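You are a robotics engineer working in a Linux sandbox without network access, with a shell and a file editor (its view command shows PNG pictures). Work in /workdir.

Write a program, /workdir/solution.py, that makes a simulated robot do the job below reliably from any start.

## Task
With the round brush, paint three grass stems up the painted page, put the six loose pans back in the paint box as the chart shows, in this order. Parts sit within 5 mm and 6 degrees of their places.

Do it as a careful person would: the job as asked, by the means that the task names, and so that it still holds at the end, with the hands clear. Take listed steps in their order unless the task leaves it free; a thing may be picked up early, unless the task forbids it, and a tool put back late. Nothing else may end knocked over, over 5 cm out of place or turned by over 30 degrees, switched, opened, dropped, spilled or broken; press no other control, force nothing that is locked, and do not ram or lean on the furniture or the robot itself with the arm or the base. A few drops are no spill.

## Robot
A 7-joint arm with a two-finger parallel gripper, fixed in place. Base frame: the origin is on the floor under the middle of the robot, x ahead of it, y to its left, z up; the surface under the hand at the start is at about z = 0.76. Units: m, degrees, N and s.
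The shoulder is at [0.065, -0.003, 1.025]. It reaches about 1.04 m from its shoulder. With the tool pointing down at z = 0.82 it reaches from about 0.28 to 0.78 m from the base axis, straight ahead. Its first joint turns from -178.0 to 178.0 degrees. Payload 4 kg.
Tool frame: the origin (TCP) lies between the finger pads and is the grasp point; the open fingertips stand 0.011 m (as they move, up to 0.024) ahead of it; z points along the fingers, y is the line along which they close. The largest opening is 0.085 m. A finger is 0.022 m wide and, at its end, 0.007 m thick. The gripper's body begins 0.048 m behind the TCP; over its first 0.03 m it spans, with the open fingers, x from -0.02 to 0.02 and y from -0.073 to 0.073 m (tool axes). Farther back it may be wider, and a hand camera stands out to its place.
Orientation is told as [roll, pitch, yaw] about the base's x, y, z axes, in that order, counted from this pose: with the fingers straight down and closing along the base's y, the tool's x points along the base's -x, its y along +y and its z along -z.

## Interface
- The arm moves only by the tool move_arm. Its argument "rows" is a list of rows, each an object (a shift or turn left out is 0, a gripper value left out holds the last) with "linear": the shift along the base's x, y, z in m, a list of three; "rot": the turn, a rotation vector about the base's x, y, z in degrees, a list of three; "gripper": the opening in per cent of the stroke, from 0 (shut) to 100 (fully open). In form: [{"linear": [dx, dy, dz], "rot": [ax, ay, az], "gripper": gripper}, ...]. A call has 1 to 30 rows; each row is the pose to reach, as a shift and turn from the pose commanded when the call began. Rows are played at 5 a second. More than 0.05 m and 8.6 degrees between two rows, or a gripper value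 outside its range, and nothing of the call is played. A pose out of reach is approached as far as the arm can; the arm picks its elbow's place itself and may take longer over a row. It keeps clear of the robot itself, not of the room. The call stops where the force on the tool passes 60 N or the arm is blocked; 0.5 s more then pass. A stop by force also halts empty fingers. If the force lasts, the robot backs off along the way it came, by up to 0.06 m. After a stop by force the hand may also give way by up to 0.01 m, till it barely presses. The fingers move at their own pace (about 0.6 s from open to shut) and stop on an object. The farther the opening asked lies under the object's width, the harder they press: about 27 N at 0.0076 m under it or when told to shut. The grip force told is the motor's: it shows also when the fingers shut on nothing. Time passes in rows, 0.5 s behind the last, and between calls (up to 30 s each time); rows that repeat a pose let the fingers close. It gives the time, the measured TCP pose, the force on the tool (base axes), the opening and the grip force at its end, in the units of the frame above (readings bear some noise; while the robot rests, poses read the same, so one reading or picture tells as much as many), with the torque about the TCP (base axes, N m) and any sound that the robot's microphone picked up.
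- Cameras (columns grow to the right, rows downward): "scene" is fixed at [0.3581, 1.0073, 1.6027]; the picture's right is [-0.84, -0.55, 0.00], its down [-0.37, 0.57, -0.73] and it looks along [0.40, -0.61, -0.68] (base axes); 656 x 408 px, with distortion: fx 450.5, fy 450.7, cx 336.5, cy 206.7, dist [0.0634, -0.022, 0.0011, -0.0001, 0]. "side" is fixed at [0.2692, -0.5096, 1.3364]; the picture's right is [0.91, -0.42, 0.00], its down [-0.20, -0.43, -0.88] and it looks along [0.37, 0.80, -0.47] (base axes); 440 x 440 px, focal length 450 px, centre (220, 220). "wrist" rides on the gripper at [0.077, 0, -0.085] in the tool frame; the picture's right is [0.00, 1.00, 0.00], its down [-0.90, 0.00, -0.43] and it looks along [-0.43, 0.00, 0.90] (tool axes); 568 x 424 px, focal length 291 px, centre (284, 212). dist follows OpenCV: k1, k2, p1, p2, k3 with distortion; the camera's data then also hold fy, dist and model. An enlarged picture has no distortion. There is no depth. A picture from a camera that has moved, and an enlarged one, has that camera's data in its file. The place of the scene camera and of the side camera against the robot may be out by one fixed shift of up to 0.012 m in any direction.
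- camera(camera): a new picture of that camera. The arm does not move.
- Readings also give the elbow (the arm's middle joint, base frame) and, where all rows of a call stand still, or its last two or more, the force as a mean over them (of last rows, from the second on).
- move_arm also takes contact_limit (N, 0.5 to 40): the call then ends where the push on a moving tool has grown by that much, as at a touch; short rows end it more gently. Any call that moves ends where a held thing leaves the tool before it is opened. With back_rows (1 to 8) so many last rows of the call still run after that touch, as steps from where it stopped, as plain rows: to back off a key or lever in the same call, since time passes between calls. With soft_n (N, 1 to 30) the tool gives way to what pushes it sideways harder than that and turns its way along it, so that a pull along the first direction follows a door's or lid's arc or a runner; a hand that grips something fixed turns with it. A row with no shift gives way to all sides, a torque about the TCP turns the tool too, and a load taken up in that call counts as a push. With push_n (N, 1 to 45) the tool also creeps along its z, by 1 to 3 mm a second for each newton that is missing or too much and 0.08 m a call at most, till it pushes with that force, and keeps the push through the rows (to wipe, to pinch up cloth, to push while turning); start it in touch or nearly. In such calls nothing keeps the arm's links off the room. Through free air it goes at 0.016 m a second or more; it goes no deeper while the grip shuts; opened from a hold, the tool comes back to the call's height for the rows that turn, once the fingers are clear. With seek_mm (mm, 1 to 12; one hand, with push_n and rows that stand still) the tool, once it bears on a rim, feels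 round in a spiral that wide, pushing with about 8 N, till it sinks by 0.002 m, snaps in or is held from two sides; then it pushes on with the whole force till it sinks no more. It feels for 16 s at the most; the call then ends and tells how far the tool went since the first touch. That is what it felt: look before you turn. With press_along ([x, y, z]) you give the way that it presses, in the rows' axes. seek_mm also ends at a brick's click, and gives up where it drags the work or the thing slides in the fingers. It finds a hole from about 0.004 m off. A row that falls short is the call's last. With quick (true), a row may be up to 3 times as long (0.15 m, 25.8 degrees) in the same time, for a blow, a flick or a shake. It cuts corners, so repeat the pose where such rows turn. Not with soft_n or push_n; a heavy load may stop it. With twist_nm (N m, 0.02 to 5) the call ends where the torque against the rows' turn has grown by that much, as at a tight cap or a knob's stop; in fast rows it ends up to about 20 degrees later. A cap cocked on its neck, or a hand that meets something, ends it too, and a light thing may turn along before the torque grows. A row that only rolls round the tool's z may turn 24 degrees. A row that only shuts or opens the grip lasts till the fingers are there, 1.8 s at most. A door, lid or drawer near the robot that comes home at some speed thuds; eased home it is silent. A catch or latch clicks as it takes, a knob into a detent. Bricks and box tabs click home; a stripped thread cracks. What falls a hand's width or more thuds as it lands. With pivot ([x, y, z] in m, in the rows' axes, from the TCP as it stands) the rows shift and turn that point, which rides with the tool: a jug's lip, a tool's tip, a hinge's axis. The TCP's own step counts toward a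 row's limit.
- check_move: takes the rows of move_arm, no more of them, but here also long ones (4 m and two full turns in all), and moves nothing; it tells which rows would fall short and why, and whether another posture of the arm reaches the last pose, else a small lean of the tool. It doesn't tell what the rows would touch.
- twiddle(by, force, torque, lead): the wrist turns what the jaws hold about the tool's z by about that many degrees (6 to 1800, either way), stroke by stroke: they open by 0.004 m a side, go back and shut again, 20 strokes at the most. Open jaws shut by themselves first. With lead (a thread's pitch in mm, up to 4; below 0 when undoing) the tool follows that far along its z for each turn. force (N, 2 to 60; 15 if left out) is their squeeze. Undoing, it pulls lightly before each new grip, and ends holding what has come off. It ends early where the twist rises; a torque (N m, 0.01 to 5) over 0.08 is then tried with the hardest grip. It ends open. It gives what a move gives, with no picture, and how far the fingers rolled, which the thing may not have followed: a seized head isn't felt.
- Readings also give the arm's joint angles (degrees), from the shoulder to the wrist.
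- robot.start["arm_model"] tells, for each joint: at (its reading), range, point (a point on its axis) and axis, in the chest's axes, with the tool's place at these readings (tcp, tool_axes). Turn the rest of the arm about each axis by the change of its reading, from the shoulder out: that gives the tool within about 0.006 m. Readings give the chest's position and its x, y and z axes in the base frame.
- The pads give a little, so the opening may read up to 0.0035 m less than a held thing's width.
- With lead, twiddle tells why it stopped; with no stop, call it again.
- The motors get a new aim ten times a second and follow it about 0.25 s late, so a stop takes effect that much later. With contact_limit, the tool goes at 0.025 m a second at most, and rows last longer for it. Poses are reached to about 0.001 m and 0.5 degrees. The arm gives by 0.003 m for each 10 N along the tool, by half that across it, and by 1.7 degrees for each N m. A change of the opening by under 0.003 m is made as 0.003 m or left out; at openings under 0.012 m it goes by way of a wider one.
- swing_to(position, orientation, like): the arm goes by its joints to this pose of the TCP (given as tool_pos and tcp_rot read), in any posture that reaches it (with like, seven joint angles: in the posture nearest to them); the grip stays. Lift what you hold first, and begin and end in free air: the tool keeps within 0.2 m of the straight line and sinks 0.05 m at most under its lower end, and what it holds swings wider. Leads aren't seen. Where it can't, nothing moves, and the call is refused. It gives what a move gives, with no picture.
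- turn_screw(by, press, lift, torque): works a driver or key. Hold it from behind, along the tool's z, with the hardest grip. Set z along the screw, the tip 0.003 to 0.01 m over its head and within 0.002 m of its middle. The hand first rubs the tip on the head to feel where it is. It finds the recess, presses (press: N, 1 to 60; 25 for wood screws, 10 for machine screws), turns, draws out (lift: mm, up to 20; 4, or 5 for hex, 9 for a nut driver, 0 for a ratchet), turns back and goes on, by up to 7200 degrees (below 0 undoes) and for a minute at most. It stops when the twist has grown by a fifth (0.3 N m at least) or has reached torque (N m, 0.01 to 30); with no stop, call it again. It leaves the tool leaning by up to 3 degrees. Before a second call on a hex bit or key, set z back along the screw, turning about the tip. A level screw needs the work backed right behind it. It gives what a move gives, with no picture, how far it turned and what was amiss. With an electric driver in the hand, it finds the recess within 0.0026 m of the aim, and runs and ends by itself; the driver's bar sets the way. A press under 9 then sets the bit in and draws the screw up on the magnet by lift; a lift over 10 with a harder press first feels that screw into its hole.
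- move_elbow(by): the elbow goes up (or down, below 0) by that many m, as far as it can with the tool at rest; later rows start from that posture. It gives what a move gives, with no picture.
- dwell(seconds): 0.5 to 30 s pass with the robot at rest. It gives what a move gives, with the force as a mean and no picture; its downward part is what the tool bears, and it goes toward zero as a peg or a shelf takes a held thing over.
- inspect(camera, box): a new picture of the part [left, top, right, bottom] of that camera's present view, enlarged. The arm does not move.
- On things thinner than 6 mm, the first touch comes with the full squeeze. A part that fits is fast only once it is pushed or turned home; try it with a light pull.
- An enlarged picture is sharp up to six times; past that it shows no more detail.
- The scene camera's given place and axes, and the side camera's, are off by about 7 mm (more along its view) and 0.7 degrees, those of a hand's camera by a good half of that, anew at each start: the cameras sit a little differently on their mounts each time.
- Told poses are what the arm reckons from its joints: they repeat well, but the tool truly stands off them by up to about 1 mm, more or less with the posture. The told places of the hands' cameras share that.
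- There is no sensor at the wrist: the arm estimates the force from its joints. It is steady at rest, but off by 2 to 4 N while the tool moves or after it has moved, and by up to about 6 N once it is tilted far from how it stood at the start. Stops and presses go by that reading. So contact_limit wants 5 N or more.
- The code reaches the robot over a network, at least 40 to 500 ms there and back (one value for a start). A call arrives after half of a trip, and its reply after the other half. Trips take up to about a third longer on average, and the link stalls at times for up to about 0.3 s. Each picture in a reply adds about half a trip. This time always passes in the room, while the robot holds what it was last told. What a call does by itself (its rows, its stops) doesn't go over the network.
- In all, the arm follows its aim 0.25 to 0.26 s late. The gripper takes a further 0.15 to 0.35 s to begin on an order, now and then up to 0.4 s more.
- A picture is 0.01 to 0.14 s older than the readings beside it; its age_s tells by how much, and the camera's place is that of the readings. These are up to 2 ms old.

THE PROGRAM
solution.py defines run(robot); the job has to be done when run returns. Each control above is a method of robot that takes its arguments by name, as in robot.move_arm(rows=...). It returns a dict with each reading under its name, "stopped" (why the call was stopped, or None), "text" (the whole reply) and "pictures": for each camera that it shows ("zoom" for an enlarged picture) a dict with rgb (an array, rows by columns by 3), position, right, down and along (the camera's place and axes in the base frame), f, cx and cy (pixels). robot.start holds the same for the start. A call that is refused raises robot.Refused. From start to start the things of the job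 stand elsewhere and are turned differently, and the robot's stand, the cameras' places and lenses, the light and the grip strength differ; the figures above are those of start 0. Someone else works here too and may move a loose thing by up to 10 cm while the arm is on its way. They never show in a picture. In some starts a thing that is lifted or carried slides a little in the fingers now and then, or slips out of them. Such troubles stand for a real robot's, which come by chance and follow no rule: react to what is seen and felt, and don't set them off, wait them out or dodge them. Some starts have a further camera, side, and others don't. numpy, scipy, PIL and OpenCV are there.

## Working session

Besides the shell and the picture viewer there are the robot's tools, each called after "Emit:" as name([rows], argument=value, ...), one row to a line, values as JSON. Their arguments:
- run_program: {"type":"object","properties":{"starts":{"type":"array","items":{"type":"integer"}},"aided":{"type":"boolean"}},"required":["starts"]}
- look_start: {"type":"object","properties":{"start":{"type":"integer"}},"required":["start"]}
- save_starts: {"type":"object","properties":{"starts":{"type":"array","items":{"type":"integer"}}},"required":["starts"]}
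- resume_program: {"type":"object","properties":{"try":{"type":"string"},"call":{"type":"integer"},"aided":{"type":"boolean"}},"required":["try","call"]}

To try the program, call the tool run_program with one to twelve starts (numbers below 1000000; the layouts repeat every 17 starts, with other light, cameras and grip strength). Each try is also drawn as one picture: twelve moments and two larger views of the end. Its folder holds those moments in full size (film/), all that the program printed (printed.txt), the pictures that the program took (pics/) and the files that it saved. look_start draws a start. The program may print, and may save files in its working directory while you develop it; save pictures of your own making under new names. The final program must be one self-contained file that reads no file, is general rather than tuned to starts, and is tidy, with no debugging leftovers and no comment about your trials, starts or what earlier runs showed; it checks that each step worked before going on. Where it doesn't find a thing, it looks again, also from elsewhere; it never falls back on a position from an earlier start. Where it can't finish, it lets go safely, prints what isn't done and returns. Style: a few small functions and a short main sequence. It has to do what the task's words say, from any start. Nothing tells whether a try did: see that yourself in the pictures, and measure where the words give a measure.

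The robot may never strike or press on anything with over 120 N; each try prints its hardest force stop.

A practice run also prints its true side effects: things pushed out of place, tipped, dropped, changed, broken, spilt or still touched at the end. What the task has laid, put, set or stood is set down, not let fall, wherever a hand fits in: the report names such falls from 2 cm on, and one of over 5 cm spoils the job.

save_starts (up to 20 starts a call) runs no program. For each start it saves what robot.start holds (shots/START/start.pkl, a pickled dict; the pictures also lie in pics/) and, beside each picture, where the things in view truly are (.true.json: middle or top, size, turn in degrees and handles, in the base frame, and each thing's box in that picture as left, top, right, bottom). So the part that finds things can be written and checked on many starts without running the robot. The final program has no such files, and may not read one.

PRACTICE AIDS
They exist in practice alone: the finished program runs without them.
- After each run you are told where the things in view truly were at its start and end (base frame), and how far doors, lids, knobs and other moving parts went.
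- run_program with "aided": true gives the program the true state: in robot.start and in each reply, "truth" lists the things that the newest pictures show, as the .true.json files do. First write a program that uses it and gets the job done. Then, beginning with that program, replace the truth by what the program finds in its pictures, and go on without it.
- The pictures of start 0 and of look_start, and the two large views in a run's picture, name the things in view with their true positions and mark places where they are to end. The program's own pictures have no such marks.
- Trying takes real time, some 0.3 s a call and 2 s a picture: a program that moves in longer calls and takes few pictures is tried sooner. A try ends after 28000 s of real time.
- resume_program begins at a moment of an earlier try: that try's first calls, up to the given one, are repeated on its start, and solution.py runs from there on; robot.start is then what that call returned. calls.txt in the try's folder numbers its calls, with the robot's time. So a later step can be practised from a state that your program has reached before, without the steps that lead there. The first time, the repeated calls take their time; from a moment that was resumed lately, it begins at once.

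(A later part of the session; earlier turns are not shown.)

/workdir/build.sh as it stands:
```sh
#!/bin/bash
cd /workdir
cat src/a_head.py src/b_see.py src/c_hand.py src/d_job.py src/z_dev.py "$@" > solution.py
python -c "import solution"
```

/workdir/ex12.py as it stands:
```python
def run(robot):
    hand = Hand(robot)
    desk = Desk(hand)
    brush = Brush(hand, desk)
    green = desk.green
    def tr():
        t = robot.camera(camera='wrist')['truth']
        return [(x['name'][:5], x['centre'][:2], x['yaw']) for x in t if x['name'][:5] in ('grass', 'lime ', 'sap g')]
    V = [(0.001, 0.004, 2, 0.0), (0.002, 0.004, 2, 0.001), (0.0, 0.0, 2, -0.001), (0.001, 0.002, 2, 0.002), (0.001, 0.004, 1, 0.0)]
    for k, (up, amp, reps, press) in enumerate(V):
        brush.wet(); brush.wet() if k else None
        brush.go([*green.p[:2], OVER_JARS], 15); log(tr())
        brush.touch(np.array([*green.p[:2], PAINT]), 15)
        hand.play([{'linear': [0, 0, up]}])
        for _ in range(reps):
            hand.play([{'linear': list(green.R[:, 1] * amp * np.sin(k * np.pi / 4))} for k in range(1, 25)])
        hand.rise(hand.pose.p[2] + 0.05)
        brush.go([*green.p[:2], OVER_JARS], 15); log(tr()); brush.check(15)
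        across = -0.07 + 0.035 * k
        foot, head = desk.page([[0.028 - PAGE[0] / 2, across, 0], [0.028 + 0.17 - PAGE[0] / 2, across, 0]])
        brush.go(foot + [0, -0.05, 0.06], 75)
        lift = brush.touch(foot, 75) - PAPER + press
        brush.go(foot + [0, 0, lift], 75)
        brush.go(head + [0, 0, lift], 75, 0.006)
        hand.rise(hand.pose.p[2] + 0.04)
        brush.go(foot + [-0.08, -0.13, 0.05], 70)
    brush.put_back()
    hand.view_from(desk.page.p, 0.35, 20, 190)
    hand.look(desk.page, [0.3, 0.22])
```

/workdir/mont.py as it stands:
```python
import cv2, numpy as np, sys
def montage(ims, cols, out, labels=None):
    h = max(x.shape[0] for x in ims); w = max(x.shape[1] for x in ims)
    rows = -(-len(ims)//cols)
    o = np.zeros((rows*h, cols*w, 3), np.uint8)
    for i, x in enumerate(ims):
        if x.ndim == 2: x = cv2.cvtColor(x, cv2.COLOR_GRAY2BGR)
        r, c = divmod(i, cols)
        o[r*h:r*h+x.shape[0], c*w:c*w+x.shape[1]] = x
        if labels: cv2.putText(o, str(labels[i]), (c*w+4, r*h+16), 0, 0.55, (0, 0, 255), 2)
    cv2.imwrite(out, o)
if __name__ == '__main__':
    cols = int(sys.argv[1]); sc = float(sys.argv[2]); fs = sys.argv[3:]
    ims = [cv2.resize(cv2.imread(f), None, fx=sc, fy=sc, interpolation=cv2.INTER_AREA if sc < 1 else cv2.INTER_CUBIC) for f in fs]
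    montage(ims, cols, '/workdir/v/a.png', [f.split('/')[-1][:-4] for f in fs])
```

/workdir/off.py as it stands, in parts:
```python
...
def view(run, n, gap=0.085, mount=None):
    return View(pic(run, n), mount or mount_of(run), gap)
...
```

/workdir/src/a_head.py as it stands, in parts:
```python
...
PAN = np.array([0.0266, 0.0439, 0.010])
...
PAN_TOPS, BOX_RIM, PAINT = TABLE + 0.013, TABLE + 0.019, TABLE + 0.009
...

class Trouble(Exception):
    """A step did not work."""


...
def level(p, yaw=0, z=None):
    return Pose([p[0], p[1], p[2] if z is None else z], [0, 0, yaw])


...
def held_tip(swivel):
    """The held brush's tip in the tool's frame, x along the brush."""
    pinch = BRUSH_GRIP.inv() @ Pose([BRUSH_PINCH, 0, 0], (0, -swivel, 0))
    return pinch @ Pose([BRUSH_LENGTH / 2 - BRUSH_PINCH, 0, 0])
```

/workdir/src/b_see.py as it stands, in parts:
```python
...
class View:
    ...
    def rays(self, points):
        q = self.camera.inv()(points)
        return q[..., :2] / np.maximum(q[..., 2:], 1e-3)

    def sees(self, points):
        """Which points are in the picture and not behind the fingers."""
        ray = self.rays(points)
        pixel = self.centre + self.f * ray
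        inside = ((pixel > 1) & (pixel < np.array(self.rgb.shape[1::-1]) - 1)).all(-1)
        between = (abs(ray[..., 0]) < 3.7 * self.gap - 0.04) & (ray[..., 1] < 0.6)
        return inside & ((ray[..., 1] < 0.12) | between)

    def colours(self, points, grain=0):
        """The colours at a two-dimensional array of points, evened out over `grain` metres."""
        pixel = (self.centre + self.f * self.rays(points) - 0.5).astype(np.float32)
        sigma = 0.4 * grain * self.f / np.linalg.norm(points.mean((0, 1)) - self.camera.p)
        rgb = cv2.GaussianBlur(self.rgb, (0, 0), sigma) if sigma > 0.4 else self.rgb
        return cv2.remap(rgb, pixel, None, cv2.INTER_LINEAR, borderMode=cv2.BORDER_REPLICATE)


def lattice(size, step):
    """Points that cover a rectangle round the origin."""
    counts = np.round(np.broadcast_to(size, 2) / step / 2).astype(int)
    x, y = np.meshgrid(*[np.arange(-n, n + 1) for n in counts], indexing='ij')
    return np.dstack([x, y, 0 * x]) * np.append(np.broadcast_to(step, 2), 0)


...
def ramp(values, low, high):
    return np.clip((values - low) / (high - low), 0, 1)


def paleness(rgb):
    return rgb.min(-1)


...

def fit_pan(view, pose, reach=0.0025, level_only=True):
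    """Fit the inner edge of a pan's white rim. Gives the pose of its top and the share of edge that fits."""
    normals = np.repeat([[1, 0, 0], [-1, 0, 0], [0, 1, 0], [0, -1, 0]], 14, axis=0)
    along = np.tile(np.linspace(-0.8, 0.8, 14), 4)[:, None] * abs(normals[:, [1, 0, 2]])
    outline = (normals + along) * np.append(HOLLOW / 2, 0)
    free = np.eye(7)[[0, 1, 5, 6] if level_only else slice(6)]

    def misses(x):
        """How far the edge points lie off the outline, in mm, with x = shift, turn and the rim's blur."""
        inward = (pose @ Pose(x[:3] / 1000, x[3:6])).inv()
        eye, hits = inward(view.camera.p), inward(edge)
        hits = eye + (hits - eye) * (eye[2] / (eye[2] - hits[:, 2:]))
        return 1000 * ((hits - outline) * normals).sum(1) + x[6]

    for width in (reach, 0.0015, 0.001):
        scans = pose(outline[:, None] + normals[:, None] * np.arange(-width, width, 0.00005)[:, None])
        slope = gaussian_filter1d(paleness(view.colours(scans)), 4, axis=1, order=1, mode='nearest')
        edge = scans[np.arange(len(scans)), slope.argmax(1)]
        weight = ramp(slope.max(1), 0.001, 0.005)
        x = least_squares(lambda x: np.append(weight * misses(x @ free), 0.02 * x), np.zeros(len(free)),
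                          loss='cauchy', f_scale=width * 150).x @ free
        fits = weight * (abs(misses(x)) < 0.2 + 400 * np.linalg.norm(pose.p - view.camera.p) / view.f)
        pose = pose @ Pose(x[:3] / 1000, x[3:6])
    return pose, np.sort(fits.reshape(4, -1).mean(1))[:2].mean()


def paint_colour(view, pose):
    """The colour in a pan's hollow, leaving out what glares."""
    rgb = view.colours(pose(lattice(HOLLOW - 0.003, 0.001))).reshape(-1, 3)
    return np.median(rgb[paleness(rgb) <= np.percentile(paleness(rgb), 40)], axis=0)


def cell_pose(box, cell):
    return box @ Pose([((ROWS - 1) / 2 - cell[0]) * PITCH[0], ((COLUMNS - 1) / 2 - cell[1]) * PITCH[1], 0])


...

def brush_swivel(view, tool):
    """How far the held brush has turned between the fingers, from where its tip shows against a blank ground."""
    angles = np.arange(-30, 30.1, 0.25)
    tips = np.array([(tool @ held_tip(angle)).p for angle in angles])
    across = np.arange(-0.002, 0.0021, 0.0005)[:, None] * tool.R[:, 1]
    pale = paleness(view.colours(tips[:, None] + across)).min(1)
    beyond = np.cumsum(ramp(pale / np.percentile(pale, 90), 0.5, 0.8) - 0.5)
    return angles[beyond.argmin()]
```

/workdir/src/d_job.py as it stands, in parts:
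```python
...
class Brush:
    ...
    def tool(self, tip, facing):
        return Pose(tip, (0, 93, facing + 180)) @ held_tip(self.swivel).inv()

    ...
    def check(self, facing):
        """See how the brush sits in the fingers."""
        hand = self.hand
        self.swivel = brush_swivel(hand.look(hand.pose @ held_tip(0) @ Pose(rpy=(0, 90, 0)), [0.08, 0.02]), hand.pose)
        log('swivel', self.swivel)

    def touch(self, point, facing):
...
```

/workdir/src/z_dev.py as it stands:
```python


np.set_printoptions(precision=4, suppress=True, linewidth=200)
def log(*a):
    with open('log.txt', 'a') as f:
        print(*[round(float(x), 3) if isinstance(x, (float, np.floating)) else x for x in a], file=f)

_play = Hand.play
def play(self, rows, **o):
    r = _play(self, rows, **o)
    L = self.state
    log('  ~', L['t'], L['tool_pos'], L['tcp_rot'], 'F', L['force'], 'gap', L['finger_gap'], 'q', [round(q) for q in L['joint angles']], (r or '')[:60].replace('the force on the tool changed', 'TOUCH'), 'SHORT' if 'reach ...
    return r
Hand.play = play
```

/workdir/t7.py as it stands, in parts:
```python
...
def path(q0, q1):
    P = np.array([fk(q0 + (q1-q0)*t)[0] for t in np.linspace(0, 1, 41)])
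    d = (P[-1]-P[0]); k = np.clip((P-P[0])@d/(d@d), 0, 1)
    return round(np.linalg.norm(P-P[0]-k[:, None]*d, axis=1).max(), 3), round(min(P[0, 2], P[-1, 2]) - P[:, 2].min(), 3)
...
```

View /workdir/v/a.png

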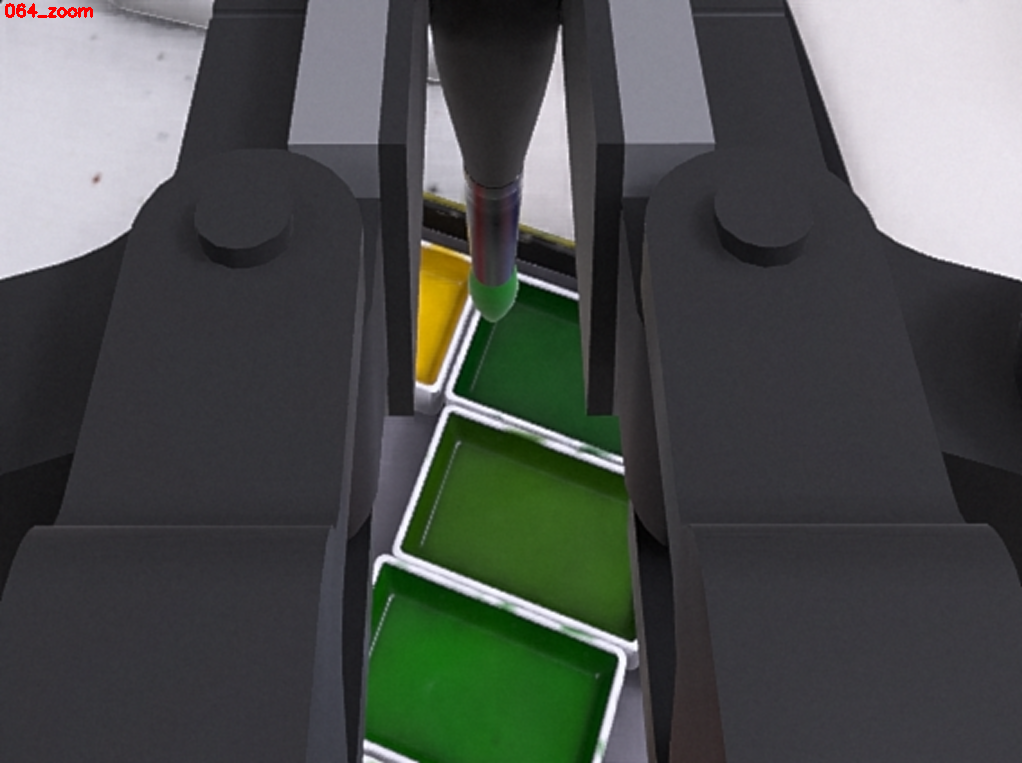

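```bash
cd /workdir && python - <<'E'
s=open('src/b_see.py').read()
a=s.index('def brush_swivel')
s=s[:a]+'''def brush_swivel(view, tool):
    """How far the held brush has turned between the fingers, from where its tip shows against a blank ground."""
    angles = np.arange(-25, 25.1, 0.25)
    tips = np.array([(tool @ held_tip(angle)).p for angle in angles])
    across = np.arange(-0.002, 0.0021, 0.0005)[:, None] * tool.R[:, 1]
    blank = ramp(paleness(view.colours(tips[:, None] + across)).min(1), 0.45, 0.65)
    end = np.cumsum(blank - 0.5).argmin()
    log('swivel', angles[end], blank[max(0, end - 24):end].mean(), blank[end:end + 24].mean())
    if not 24 < end < len(angles) - 24 or blank[end:end + 24].mean() - blank[end - 24:end].mean() < 0.6:
        raise Trouble('the tip of the brush is not where it should be')
    return angles[end]


'''
open('src/b_see.py','w').write(s)
s=open('src/d_job.py').read()
s=s.replace("        log('swivel', self.swivel)\n","")
open('src/d_job.py','w').write(s)
E
sed -i 's/log(tr()); brush.check(15)/log(tr())/; s/brush.wet(); brush.wet() if k else None/brush.wet(); (brush.wet(), brush.wet()) if k else None/' ex12.py; ./build.sh ex12.py
```

```text
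(no output)
```

Emit:
run_program(starts=[1], aided=true)

```text
start 1: the program ran to its end; ended at 526 s after 247 calls; force stops 0; side effects: none; picture: runs/018_start1/film.png
truly, at the start (base frame, m): round brush middle [0.586, 0.405, 0.775], turned 88.0 degrees; painted page middle [0.724, 0.405, 0.769], turned to -0.0 degrees (shut 0.0, open 180.0); orange paint pan middle [0.513, 0.004, 0.765], turned 15.0 degrees; scarlet paint pan middle [0.508, 0.23, 0.765], turned -4.0 degrees; olive green paint pan middle [0.501, 0.179, 0.765], turned -7.0 degrees; lemon yellow paint pan middle [0.519, -0.045, 0.765], turned -1.0 degrees; sky blue paint pan middle [0.522, 0.322, 0.765], turned 10.0 degrees; mint green paint pan middle [0.514, 0.081, 0.765], turned -14.0 degrees; white paint pan middle [0.59, 0.072, 0.768], turned -95.0 degrees; blue grey paint pan middle [0.617, 0.067, 0.768], turned -95.0 degrees; forest green paint pan middle [0.594, 0.116, 0.768], turned -95.0 degrees; pine green paint pan middle [0.621, 0.112, 0.768], turned -95.0 degrees; raw umber paint pan middle [0.644, 0.065, 0.768], turned -95.0 degrees; ochre yellow paint pan middle [0.598, 0.161, 0.768], turned -95.0 degrees; black paint pan middle [0.648, 0.11, 0.768], turned -95.0 degrees; burnt sienna paint pan middle [0.671, 0.062, 0.768], turned -95.0 degrees
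truly, at the end (base frame, m): round brush middle [0.585, 0.405, 0.775], turned 88.0 degrees; painted page middle [0.724, 0.405, 0.769], turned to -0.0 degrees (shut 0.0, open 180.0); orange paint pan middle [0.513, 0.004, 0.765], turned 15.0 degrees; scarlet paint pan middle [0.508, 0.23, 0.765], turned -4.0 degrees; olive green paint pan middle [0.501, 0.179, 0.765], turned -7.0 degrees; lemon yellow paint pan middle [0.519, -0.045, 0.765], turned -1.0 degrees; sky blue paint pan middle [0.522, 0.322, 0.765], turned 10.0 degrees; mint green paint pan middle [0.514, 0.081, 0.765], turned -14.0 degrees; sketchbook middle [0.724, 0.41, 0.769], turned -92.0 degrees; crimson paint pan middle [0.603, 0.205, 0.768], turned -95.0 degrees; rose madder paint pan middle [0.63, 0.204, 0.768], turned -95.0 degrees; carmine paint pan middle [0.657, 0.199, 0.768], turned -95.0 degrees; vermilion paint pan middle [0.684, 0.199, 0.768], turned -95.0 degrees; red paint pan middle [0.711, 0.197, 0.768], turned -95.0 degrees; ochre yellow paint pan middle [0.598, 0.161, 0.768], turned -95.0 degrees; moss green paint pan middle [0.68, 0.154, 0.768], turned -95.0 degrees
truly, parts that move: painted page turns from 0 (shut) to 180 (open) degrees: -0 at the start, -0 to -0 on the way, -0 at the end; sketchbook cover turns from 0 (shut) to 180 (open) degrees: 180 at the start, 180 to 180 on the way, 180 at the end; water mister trigger turns from 0 (shut) to 20 (open) degrees: -0 at the start, -0 to -0 on the way, -0 at the end
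```

```bash
cd /workdir && grep -v '^  ~' runs/018_start1/log.txt | tail -n +13 | cut -c1-110; python mont.py 1 1.8 $(ls runs/018_start1/pics/*zoom.png | tail -1)
```

```text
swivel 1.25 0.0 0.958
[('lime ', [0.707, 0.151], -95.0), ('grass', [0.734, 0.146], -95.0), ('sap g', [0.761, 0.143], -95.0)]
touch -0.001
[('lime ', [0.707, 0.151], -95.0), ('grass', [0.734, 0.146], -95.0), ('sap g', [0.761, 0.143], -95.0)]
touch -0.001
swivel 1.75 0.0 0.958
swivel 1.25 0.024 0.969
swivel 1.25 0.025 0.954
[('lime ', [0.707, 0.151], -95.0), ('grass', [0.734, 0.146], -95.0), ('sap g', [0.761, 0.143], -95.0)]
touch -0.001
[('lime ', [0.707, 0.151], -95.0), ('grass', [0.735, 0.146], -95.0), ('sap g', [0.761, 0.143], -95.0)]
touch -0.001
swivel 2.0 0.0 0.94
swivel 1.0 0.034 0.962
swivel 1.0 0.035 0.956
[('lime ', [0.707, 0.151], -95.0), ('grass', [0.735, 0.146], -95.0), ('sap g', [0.761, 0.143], -95.0)]
touch -0.001
[('lime ', [0.707, 0.151], -95.0), ('grass', [0.735, 0.146], -95.0), ('sap g', [0.762, 0.143], -95.0)]
touch -0.001
swivel 2.75 0.0 0.939
swivel 2.0 0.043 0.961
swivel 2.75 0.041 0.966
[('lime ', [0.707, 0.151], -95.0), ('grass', [0.735, 0.146], -95.0), ('sap g', [0.762, 0.143], -95.0)]
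touch -0.001
[('lime ', [0.707, 0.151], -95.0), ('grass', [0.736, 0.151], -95.0), ('sap g', [0.762, 0.143], -95.0)]
touch -0.001
swivel 3.25 0.0 0.963
swivel 3.25 0.032 0.959
swivel 3.0 0.043 0.96
[('lime ', [0.707, 0.151], -95.0), ('grass', [0.736, 0.151], -95.0), ('sap g', [0.762, 0.143], -95.0)]
touch -0.001
[('lime ', [0.707, 0.151], -95.0), ('grass', [0.736, 0.156], -95.0), ('sap g', [0.762, 0.144], -95.0)]
touch -0.001
swivel 3.5 0.0 0.972
swivel 2.75 0.028 0.964
```

View /workdir/v/a.png

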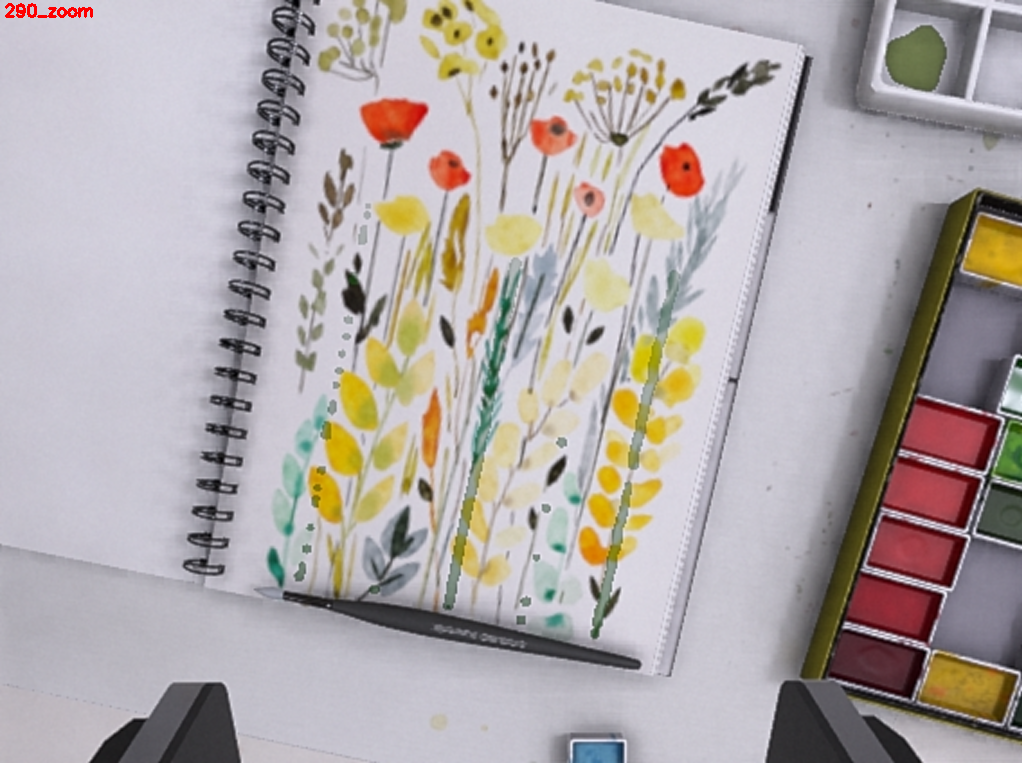

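```bash
cd /workdir && python - <<'E'
s=open('src/b_see.py').read()
s=s.replace('''def fit_pan(view, pose, reach=0.0025, level_only=True):''','''def fit_pan(view, pose, free=LEVEL):''')
s=s.replace('''    free = np.eye(7)[[0, 1, 5, 6] if level_only else slice(6)]
''','''    free = np.eye(7)[free]
''')
s=s.replace('for width in (reach, 0.0015, 0.001):','for width in 0.004, 0.002, 0.001:')
s=s.replace('''        slope = gaussian_filter1d(paleness(view.colours(scans)), 4, axis=1, order=1, mode='nearest')
''','''        palest = np.maximum.accumulate(paleness(view.colours(scans)), axis=1)
        slope = gaussian_filter1d(palest, 4, axis=1, order=1, mode='nearest')
''')
open('src/b_see.py','w').write(s)
s=open('src/a_head.py').read()
s=s.replace('''

class Trouble''','''
# What a fit of a pan may change: 0-2 its place, 3-5 its turn, 6 the seeming width of its rim.
LEVEL, HELD, LYING = [0, 1, 5, 6], [0, 1, 2, 4, 5], [0, 1, 2, 3, 4, 5]


class Trouble''')
open('src/a_head.py','w').write(s)
E
cp solution.py old_sol.py; ./build.sh; cat > t13.py <<'E'
from off import *
import os, old_sol, sys
def boxof(r):
    l=[l for l in open(f'runs/{r}/printed.txt') if l.startswith('box')][0]; x=[float(v) for v in re.findall(r'-?\d+\.\d*',l)]; return level(x[:3],x[3])
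res={}
for s in (3,10,11):
    r=f'016_start{s}'; box=boxof(r)
    zs=sorted(int(os.path.basename(f)[:3]) for f in glob.glob(f'runs/{r}/pics/*zoom.png'))
    for n in zs:
        v=view(r,n,0.0436)
        if n<140 or v.camera.p[2]>0.935: continue
        for c in np.ndindex(8,4):
            pl=cell_pose(box,c)
            if v.sees(pl(lattice(PAN[:2],PAN[:2]/2))).all() and v.rays(pl.p)[1]<0.0:
                col=paint_colour(v,pl)
                if np.ptp(col)<0.08 and col.mean()>0.3: continue
                a=old_sol.fit_pan(v,pl,0.004)[1]; p,b=fit_pan(v,pl); q,d=fit_pan(v,pl,LYING)
                res.setdefault(c,[]).append((a,b,d,(q.p[2]-PAN_TOPS)*1000,q.tilt))
for c in sorted(res):
    x=np.array(res[c]); print(c,len(x),x[:,:3].mean(0).round(2),x[:,1].min().round(2),'z',x[:,3].min().round(1),x[:,3].max().round(1),'tilt',x[:,4].max().round(1))
E
python t13.py; for s in 3 10 11; do grep -E '^(cell|in )' runs/016_start$s/printed.txt | cut -c1-8 | tr '\n' ' '; echo; done
```

```text
(0, 0) 3 [0.99 0.99 1.  ] 0.96 z -1.0 0.1 tilt 1.3
(0, 1) 3 [0.99 1.   1.  ] 1.0 z -1.4 -0.2 tilt 0.4
(1, 0) 3 [0.94 0.93 0.99] 0.89 z -0.5 0.5 tilt 1.9
(1, 1) 9 [0.93 0.93 0.93] 0.93 z -1.3 0.2 tilt 1.0
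(1, 2) 3 [1. 1. 1.] 1.0 z -0.5 0.6 tilt 0.7
(1, 3) 3 [1. 1. 1.] 1.0 z -1.2 0.2 tilt 0.4
(2, 1) 12 [1. 1. 1.] 1.0 z -1.4 0.4 tilt 1.7
(2, 2) 3 [1. 1. 1.] 1.0 z -0.4 0.5 tilt 0.7
(2, 3) 6 [1. 1. 1.] 1.0 z -0.6 1.3 tilt 1.4
(3, 0) 3 [1. 1. 1.] 1.0 z -1.1 0.2 tilt 1.0
(3, 1) 9 [0.99 0.98 0.98] 0.96 z -0.3 1.6 tilt 1.8
(3, 3) 6 [1. 1. 1.] 1.0 z -0.3 1.3 tilt 1.1
(4, 0) 3 [1.   1.   0.95] 1.0 z -5.8 -1.0 tilt 12.9
(4, 1) 6 [0.92 0.92 0.9 ] 0.89 z -1.6 -0.0 tilt 0.6
(4, 2) 6 [0.98 0.98 0.98] 0.96 z -1.2 0.1 tilt 1.5
(4, 3) 3 [1. 1. 1.] 1.0 z -1.3 0.4 tilt 1.0
(5, 0) 6 [0.99 0.99 1.  ] 0.96 z -1.6 -0.2 tilt 0.5
(5, 1) 3 [0.99 0.99 0.99] 0.96 z -1.1 -0.1 tilt 1.2
(5, 2) 6 [0.94 0.94 0.93] 0.93 z -1.5 -0.2 tilt 0.4
(6, 0) 6 [0.97 0.97 0.96] 0.93 z -1.4 0.1 tilt 0.7
(6, 2) 6 [1. 1. 1.] 1.0 z -1.5 0.1 tilt 1.1
(7, 0) 3 [0.94 0.94 0.9 ] 0.89 z -1.7 0.1 tilt 0.5
(7, 1) 3 [1. 1. 1.] 1.0 z -0.6 0.4 tilt 3.4
(7, 2) 3 [1. 1. 1.] 1.0 z -1.8 -0.0 tilt 1.8
cell 1 0 in False cell 2 0 in False cell 2 2 in False cell 3 2 in False cell 5 1 in False cell 6 1 in False 
cell 1 0 in False cell 2 0 in False cell 2 2 in False cell 3 2 in False cell 5 1 in False cell 6 1 in False 
cell 1 0 in False cell 2 0 in True  in False cell 2 2 in False cell 3 2 in True  cell 5 1 in False cell 6 1 in False 
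```

```bash
cd /workdir && cat build.sh && cat src/a_head.py && cat src/b_see.py
```

```text
#!/bin/bash
cd /workdir
cat src/a_head.py src/b_see.py src/c_hand.py src/d_job.py src/z_dev.py "$@" > solution.py
python -c "import solution"
"""Paint three grass stems up the painted page, then put the loose pans back as the chart shows."""
import cv2
import numpy as np
from scipy.ndimage import gaussian_filter1d
from scipy.optimize import least_squares, linear_sum_assignment
from scipy.spatial.transform import Rotation

# Heights and sizes of the things, in m.
TABLE, SHOULDER = 0.76, np.array([0.065, 0, 1.025])
PAN = np.array([0.0266, 0.0439, 0.010])
HOLLOW = np.array([0.02442, 0.04105])
BOX = np.array([0.235, 0.197])
ROWS, COLUMNS, LOOSE, PITCH = 8, 4, 6, np.array([0.0272, 0.045])
PAN_TOPS, BOX_RIM, PAINT = TABLE + 0.013, TABLE + 0.019, TABLE + 0.009
PAGE, PAPER = np.array([0.29, 0.21]), TABLE + 0.009
SPIRAL, LOOP_PITCH = np.array([0.279, 0.02]), 0.0127
JAR_RADIUS, WATER, OVER_JARS = 0.039, TABLE + 0.046, TABLE + 0.135
BRUSH_LENGTH, BRUSH_AXIS = 0.182, PAPER + 0.006
BRUSH_SHAPE = ([0, 0.008, 0.015, 0.041, 0.055, 0.072, 0.090, 0.135, 0.182],  # way from the tip
               [0, 0.005, 0.0035, 0.005, 0.010, 0.012, 0.012, 0.010, 0.005])  # thickness there

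# What a fit of a pan may change: 0-2 its place, 3-5 its turn, 6 the seeming width of its rim.
LEVEL, HELD, LYING = [0, 1, 5, 6], [0, 1, 2, 4, 5], [0, 1, 2, 3, 4, 5]


class Trouble(Exception):
    """A step did not work."""


class Pose:
    """A frame: calling it takes points from that frame to the outer one."""

    def __init__(self, p=(0, 0, 0), rpy=(0, 0, 0), R=None):
        self.p = np.array(p, float)
        self.R = Rotation.from_euler('xyz', rpy, degrees=True).as_matrix() if R is None else R

    def __call__(self, points):
        return np.asarray(points) @ self.R.T + self.p

    def __matmul__(self, other):
        return Pose(self(other.p), R=self.R @ other.R)

    def inv(self):
        return Pose(-self.p @ self.R, R=self.R.T)

    def up(self, dz):
        return Pose(self.p + [0, 0, dz], R=self.R)

    @property
    def yaw(self):
        return np.degrees(np.arctan2(self.R[1, 0], self.R[0, 0]))

    @property
    def tilt(self):
        return np.degrees(np.arccos(min(1, self.R[2, 2])))


def level(p, yaw=0, z=None):
    return Pose([p[0], p[1], p[2] if z is None else z], [0, 0, yaw])


def tool_pose(p, rpy):
    """A pose of the tool, with the angles counted as the robot tells them."""
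    return Pose(p, rpy) @ Pose(rpy=(0, 180, 0))


# Places on the hand, and how it holds things (the tool's pose in the thing's frame).
CAMERA = np.array([0.077, 0, -0.085])
FINGER_CORNER = np.array([-0.011, 0, 0.0218])
PAN_GRIP = tool_pose([-0.003, 0, -0.004], (0, 20, 180)) @ Pose(-FINGER_CORNER)
BRUSH_GRIP = tool_pose([0.0087, 0, 0.0208], (0, -20, 0))
BRUSH_PINCH = 0.016


def held_tip(swivel):
    """The held brush's tip in the tool's frame, x along the brush."""
    pinch = BRUSH_GRIP.inv() @ Pose([BRUSH_PINCH, 0, 0], (0, -swivel, 0))
    return pinch @ Pose([BRUSH_LENGTH / 2 - BRUSH_PINCH, 0, 0])


# ---------------------------------------------------------------- seeing

class View:
    """A white-balanced picture of the wrist camera, with the camera's pose."""

    def __init__(self, picture, mount, gap):
        axes = np.array([picture['right'], picture['down'], picture['along']])
        self.camera = Pose(picture['position'], R=axes.T) @ mount
        self.f, self.centre, self.gap = picture['f'], np.array([picture['cx'], picture['cy']]), gap
        rgb = picture['rgb'].astype(np.float32)
        pale = rgb.min(2)
        self.rgb = rgb / np.maximum(rgb[pale >= np.percentile(pale, 92)].mean(0), 1)

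    def rays(self, points):
        q = self.camera.inv()(points)
        return q[..., :2] / np.maximum(q[..., 2:], 1e-3)

    def sees(self, points):
        """Which points are in the picture and not behind the fingers."""
        ray = self.rays(points)
        pixel = self.centre + self.f * ray
        inside = ((pixel > 1) & (pixel < np.array(self.rgb.shape[1::-1]) - 1)).all(-1)
        between = (abs(ray[..., 0]) < 3.7 * self.gap - 0.04) & (ray[..., 1] < 0.6)
        return inside & ((ray[..., 1] < 0.12) | between)

    def colours(self, points, grain=0):
        """The colours at a two-dimensional array of points, evened out over `grain` metres."""
        pixel = (self.centre + self.f * self.rays(points) - 0.5).astype(np.float32)
        sigma = 0.4 * grain * self.f / np.linalg.norm(points.mean((0, 1)) - self.camera.p)
        rgb = cv2.GaussianBlur(self.rgb, (0, 0), sigma) if sigma > 0.4 else self.rgb
        return cv2.remap(rgb, pixel, None, cv2.INTER_LINEAR, borderMode=cv2.BORDER_REPLICATE)


def lattice(size, step):
    """Points that cover a rectangle round the origin."""
    counts = np.round(np.broadcast_to(size, 2) / step / 2).astype(int)
    x, y = np.meshgrid(*[np.arange(-n, n + 1) for n in counts], indexing='ij')
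    return np.dstack([x, y, 0 * x]) * np.append(np.broadcast_to(step, 2), 0)


def within(points, size):
    return (abs(points[..., :2]) < np.asarray(size) / 2).all(-1)


def ramp(values, low, high):
    return np.clip((values - low) / (high - low), 0, 1)


def paleness(rgb):
    return rgb.min(-1)


def ink(rgb):
    return ramp(rgb.min(-1), 0.7, 0.4)


def darkness(rgb):
    return ramp(rgb.max(-1), 0.65, 0.35)


def colourfulness(rgb):
    return ramp(np.ptp(rgb, axis=-1), 0.08, 0.25)


def match(view, feature, template, step, around, span, yaws):
    """Slide and turn a template over the plane of `around`; gives its best pose and score."""
    template = template.astype(np.float32)
    grid = lattice((np.array(template.shape) - 1) * step + 2 * np.asarray(span), step)
    best = (around, 0)
    for yaw in yaws:
        frame = around @ level((0, 0, 0), yaw)
        points = frame(grid)
        seen = np.where(view.sees(points), feature(view.colours(points, step)), template.mean() / 2).astype(np.float32)
        contrast = cv2.matchTemplate(seen, template, cv2.TM_CCOEFF) / (template.var() * template.size)
        score = np.minimum(cv2.matchTemplate(seen, template, cv2.TM_CCOEFF_NORMED), 4 * contrast)
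        i, j = np.unravel_index(score.argmax(), score.shape)
        if score[i, j] > best[1]:
            best = frame @ Pose(grid[i + len(template) // 2, j + template.shape[1] // 2]), score[i, j]
    return best


def footprint(pose, size):
    return lambda points: within(pose.inv()(points), size)


def spot_box(view, around):
    grid = lattice(BOX + 0.04, 0.004)
    return match(view, ink, within(grid, BOX), 0.004, level(around, z=PAN_TOPS), 0.4, range(-30, 31, 3))


def spot_rims(view, box, heights=(0,)):
    """The lattice of the pans' white rims, tried at several heights."""
    grid = lattice(PITCH * [ROWS, COLUMNS] + 0.008, 0.001)
    off = abs((grid[..., :2] / PITCH + 0.5) % 1 - 0.5) * PITCH
    rims = np.exp(-(off.min(-1) / 0.0014) ** 2) * within(grid, PITCH * [ROWS, COLUMNS] + 0.001)
    return max((match(view, paleness, rims, 0.001, box.up(dz), 0.02, np.arange(-4, 4.1, 1)) for dz in heights),
               key=lambda found: found[1])


def spot_page(view, around, span, yaws):
    """The page to the right of a spiral binding, found by the spiral's even row of loops."""
    def loops(rgb):
        return ramp(cv2.morphologyEx(rgb.max(-1), cv2.MORPH_BLACKHAT, np.ones((7, 1))), 0.02, 0.2)
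    grid = lattice([PAGE[0] + 0.03, 0.04], 0.002)
    spiral = within(grid, SPIRAL) * (1 - np.cos(2 * np.pi * grid[..., 0] / LOOP_PITCH)) / 2
    beside = Pose([0, (PAGE[1] + SPIRAL[1]) / 2 - 0.003, 0])
    pose, score = match(view, loops, spiral, 0.002, around @ beside, span, yaws)
    return pose @ beside.inv(), score


def spot_jar(view, around, span):
    """The murky, brownish disc of the water."""
    def murk(rgb):
        return darkness(rgb) * ramp(np.ptp(rgb, axis=-1), 0.14, 0.09) * ramp(rgb[..., 1] - rgb[..., 2], -0.02, 0.01)
    disc = np.linalg.norm(lattice(3 * JAR_RADIUS, 0.003), axis=-1) < JAR_RADIUS
    return match(view, murk, disc, 0.003, level(around, z=WATER), span, [0])


def spot_brush(view, around, span, yaws, step):
    """The brush's middle, with x towards its tip."""
    grid = lattice([BRUSH_LENGTH + 0.02, 0.026], step)
    thickness = np.interp(BRUSH_LENGTH / 2 - grid[..., 0], *BRUSH_SHAPE, left=-1, right=-1)
    template = ramp(thickness / 2 - abs(grid[..., 1]), -step / 2, step / 2)
    return match(view, darkness, template, step, around, span, yaws)


def fit_pan(view, pose, free=LEVEL):
    """Fit the inner edge of a pan's white rim. Gives the pose of its top and the share of edge that fits."""
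    normals = np.repeat([[1, 0, 0], [-1, 0, 0], [0, 1, 0], [0, -1, 0]], 14, axis=0)
    along = np.tile(np.linspace(-0.8, 0.8, 14), 4)[:, None] * abs(normals[:, [1, 0, 2]])
    outline = (normals + along) * np.append(HOLLOW / 2, 0)
    free = np.eye(7)[free]

    def misses(x):
        """How far the edge points lie off the outline, in mm, with x = shift, turn and the rim's blur."""
        inward = (pose @ Pose(x[:3] / 1000, x[3:6])).inv()
        eye, hits = inward(view.camera.p), inward(edge)
        hits = eye + (hits - eye) * (eye[2] / (eye[2] - hits[:, 2:]))
        return 1000 * ((hits - outline) * normals).sum(1) + x[6]

    for width in 0.004, 0.002, 0.001:
        scans = pose(outline[:, None] + normals[:, None] * np.arange(-width, width, 0.00005)[:, None])
        palest = np.maximum.accumulate(paleness(view.colours(scans)), axis=1)
        slope = gaussian_filter1d(palest, 4, axis=1, order=1, mode='nearest')
        edge = scans[np.arange(len(scans)), slope.argmax(1)]
        weight = ramp(slope.max(1), 0.001, 0.005)
        x = least_squares(lambda x: np.append(weight * misses(x @ free), 0.02 * x), np.zeros(len(free)),
                          loss='cauchy', f_scale=width * 150).x @ free
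        fits = weight * (abs(misses(x)) < 0.2 + 400 * np.linalg.norm(pose.p - view.camera.p) / view.f)
        pose = pose @ Pose(x[:3] / 1000, x[3:6])
    return pose, np.sort(fits.reshape(4, -1).mean(1))[:2].mean()


def paint_colour(view, pose):
    """The colour in a pan's hollow, leaving out what glares."""
    rgb = view.colours(pose(lattice(HOLLOW - 0.003, 0.001))).reshape(-1, 3)
    return np.median(rgb[paleness(rgb) <= np.percentile(paleness(rgb), 40)], axis=0)


def cell_pose(box, cell):
    return box @ Pose([((ROWS - 1) / 2 - cell[0]) * PITCH[0], ((COLUMNS - 1) / 2 - cell[1]) * PITCH[1], 0])


def pans_in(view, box):
    """The fitted poses of the pans that stand in the box's cells and show clearly."""
    pans = {}
    for cell in np.ndindex(ROWS, COLUMNS):
        place = cell_pose(box, cell)
        if view.sees(place(lattice(PAN[:2], PAN[:2] / 2))).all():
            pan, share = fit_pan(view, place)
            if share > 0.6:
                pans[cell] = pan
    return pans


def calibrate(views, box):
    """The camera's offset from its told place and the box's pose, such that every view shows the pans on their grid."""
    sights = []
    for view in views:
        rims = spot_rims(view, box, np.arange(-0.015, 0.016, 0.003))[0]
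        sights += [(view.camera, view.camera.inv()(pan.p), cell) for cell, pan in pans_in(view, rims).items()]
    if len(sights) < 20:
        raise Trouble('the pans in the box do not show clearly')

    def poses(x):
        return Pose(x[:3] / 1000, x[3:6]), box @ level([x[6] / 1000, x[7] / 1000, 0], x[8])

    def errors(x):
        mount, grid = poses(x)
        off = [cell_pose(grid, cell).inv()(cast(camera @ mount, ray, PAN_TOPS)) for camera, ray, cell in sights]
        return np.append(np.array(off) * [2000, 1000, 0], 2 * x[3:6])

    r = least_squares(errors, np.zeros(9), loss='soft_l1')
    log('mount', r.x.round(2), len(sights), r.fun[:-3].reshape(-1, 3).std(0) / [2, 1, 1])
    return poses(r.x)


def cast(camera, ray, z):
    """Where a ray of the camera meets the level plane at z."""
    way = camera.R @ ray
    return camera.p + way * (z - camera.p[2]) / way[2]


def loose_pans(view, around, span, ignore):
    """The pans that lie on the table, as (pose, colour)."""
    points = level(around, z=TABLE + PAN[2])(lattice(2 * np.asarray(span), 0.001))
    blobs = (colourfulness(view.colours(points)) > 0.35) & view.sees(points) & ~ignore(points)
    blobs = cv2.morphologyEx(blobs.astype(np.uint8), cv2.MORPH_OPEN, np.ones((3, 3)))
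    pans = []
    for contour in cv2.findContours(blobs, cv2.RETR_EXTERNAL, cv2.CHAIN_APPROX_NONE)[0]:
        (j, i), size, angle = cv2.minAreaRect(contour)
        if np.allclose(sorted(size), HOLLOW * 1000, atol=7):
            yaw = (-angle if size[0] > size[1] else 90 - angle)
            pan, share = fit_pan(view, level(points[round(i), round(j)], (yaw + 40) % 180 - 40))
            if share > 0.5:
                pans.append((pan, paint_colour(view, pan)))
    return pans


def read_chart(view, colours, filled):
    """Find the grid on the wall that repeats the colours of the filled cells; gives all its colours and a score."""
    wall = Pose([1.15, view.camera.p[1] + 0.2, 0.95], [0, -90, 0])
    known = colours[filled] - colours[filled].mean(0)
    best = (None, 0)
    for width in np.geomspace(0.055, 0.115, 25):
        for height in width / np.geomspace(2.2, 2.9, 10):
            points = wall(lattice([0.7, 1.4], np.array([height, width]) / 6))[::-1, ::-1]
            rgb = view.colours(points, height / 4)
            grids = np.lib.stride_tricks.sliding_window_view(rgb, (6 * ROWS - 5, 6 * COLUMNS - 5), (0, 1))
            grids = np.moveaxis(grids[..., ::6, ::6], 2, -1)
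            seen = grids[:, :, filled] - grids[:, :, filled].mean(2, keepdims=True)
            score = np.einsum('ijkl,kl->ij', seen, known) / np.sqrt(((seen ** 2).sum((2, 3)) + 0.01) * (known ** 2).sum())
            at = np.unravel_index(score.argmax(), score.shape)
            if score[at] > best[1]:
                best = grids[at] * colours[filled].mean(0) / grids[at][filled].mean(0), score[at]
    return best


def colour_gap(a, b):
    """How unlike two colours are, mostly by hue."""
    a, b = [cv2.cvtColor(np.clip(np.float32([[c]]), 0, 1), cv2.COLOR_RGB2Lab)[0, 0] for c in (a, b)]
    hue = np.angle(complex(*a[1:]) / complex(*b[1:]), deg=True) if b[1:].any() else 180
    return np.linalg.norm([hue, 0.5 * (a[0] - b[0]), 0.3 * (np.hypot(*a[1:]) - np.hypot(*b[1:]))])


def read_cells(views, box):
    """The colour in each cell of the box, and which cells are filled: the others show the plain grey floor."""
    colours, unlike_floor = np.zeros((ROWS, COLUMNS, 3)), np.zeros((ROWS, COLUMNS))
    for cell in np.ndindex(ROWS, COLUMNS):
        place = cell_pose(box, cell)
        clear = [view for view in views if view.sees(place(lattice(HOLLOW, HOLLOW / 2))).all()]
        if not clear:
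            raise Trouble('a part of the box is out of sight')
        colours[cell] = min((paint_colour(view, place) for view in clear), key=min)
        middle = min(np.median(view.colours(place(lattice(HOLLOW / 2, 0.001)))) for view in clear)
        unlike_floor[cell] = np.ptp(colours[cell]) + abs(middle - 0.57) + max(0, 0.3 - colours[cell].mean())
    log('floor', np.sort(unlike_floor, axis=None)[:9].round(2), [divmod(int(k), 4) for k in np.argsort(unlike_floor, axis=None)[:9]])
    return colours, unlike_floor > np.sort(unlike_floor, axis=None)[LOOSE - 1]


def brush_swivel(view, tool):
    """How far the held brush has turned between the fingers, from where its tip shows against a blank ground."""
    angles = np.arange(-25, 25.1, 0.25)
    tips = np.array([(tool @ held_tip(angle)).p for angle in angles])
    across = np.arange(-0.002, 0.0021, 0.0005)[:, None] * tool.R[:, 1]
    blank = ramp(paleness(view.colours(tips[:, None] + across)).min(1), 0.45, 0.65)
    end = np.cumsum(blank - 0.5).argmin()
    log('swivel', angles[end], blank[max(0, end - 24):end].mean(), blank[end:end + 24].mean())
    if not 24 < end < len(angles) - 24 or blank[end:end + 24].mean() - blank[end - 24:end].mean() < 0.6:
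        raise Trouble('the tip of the brush is not where it should be')
    return angles[end]
```

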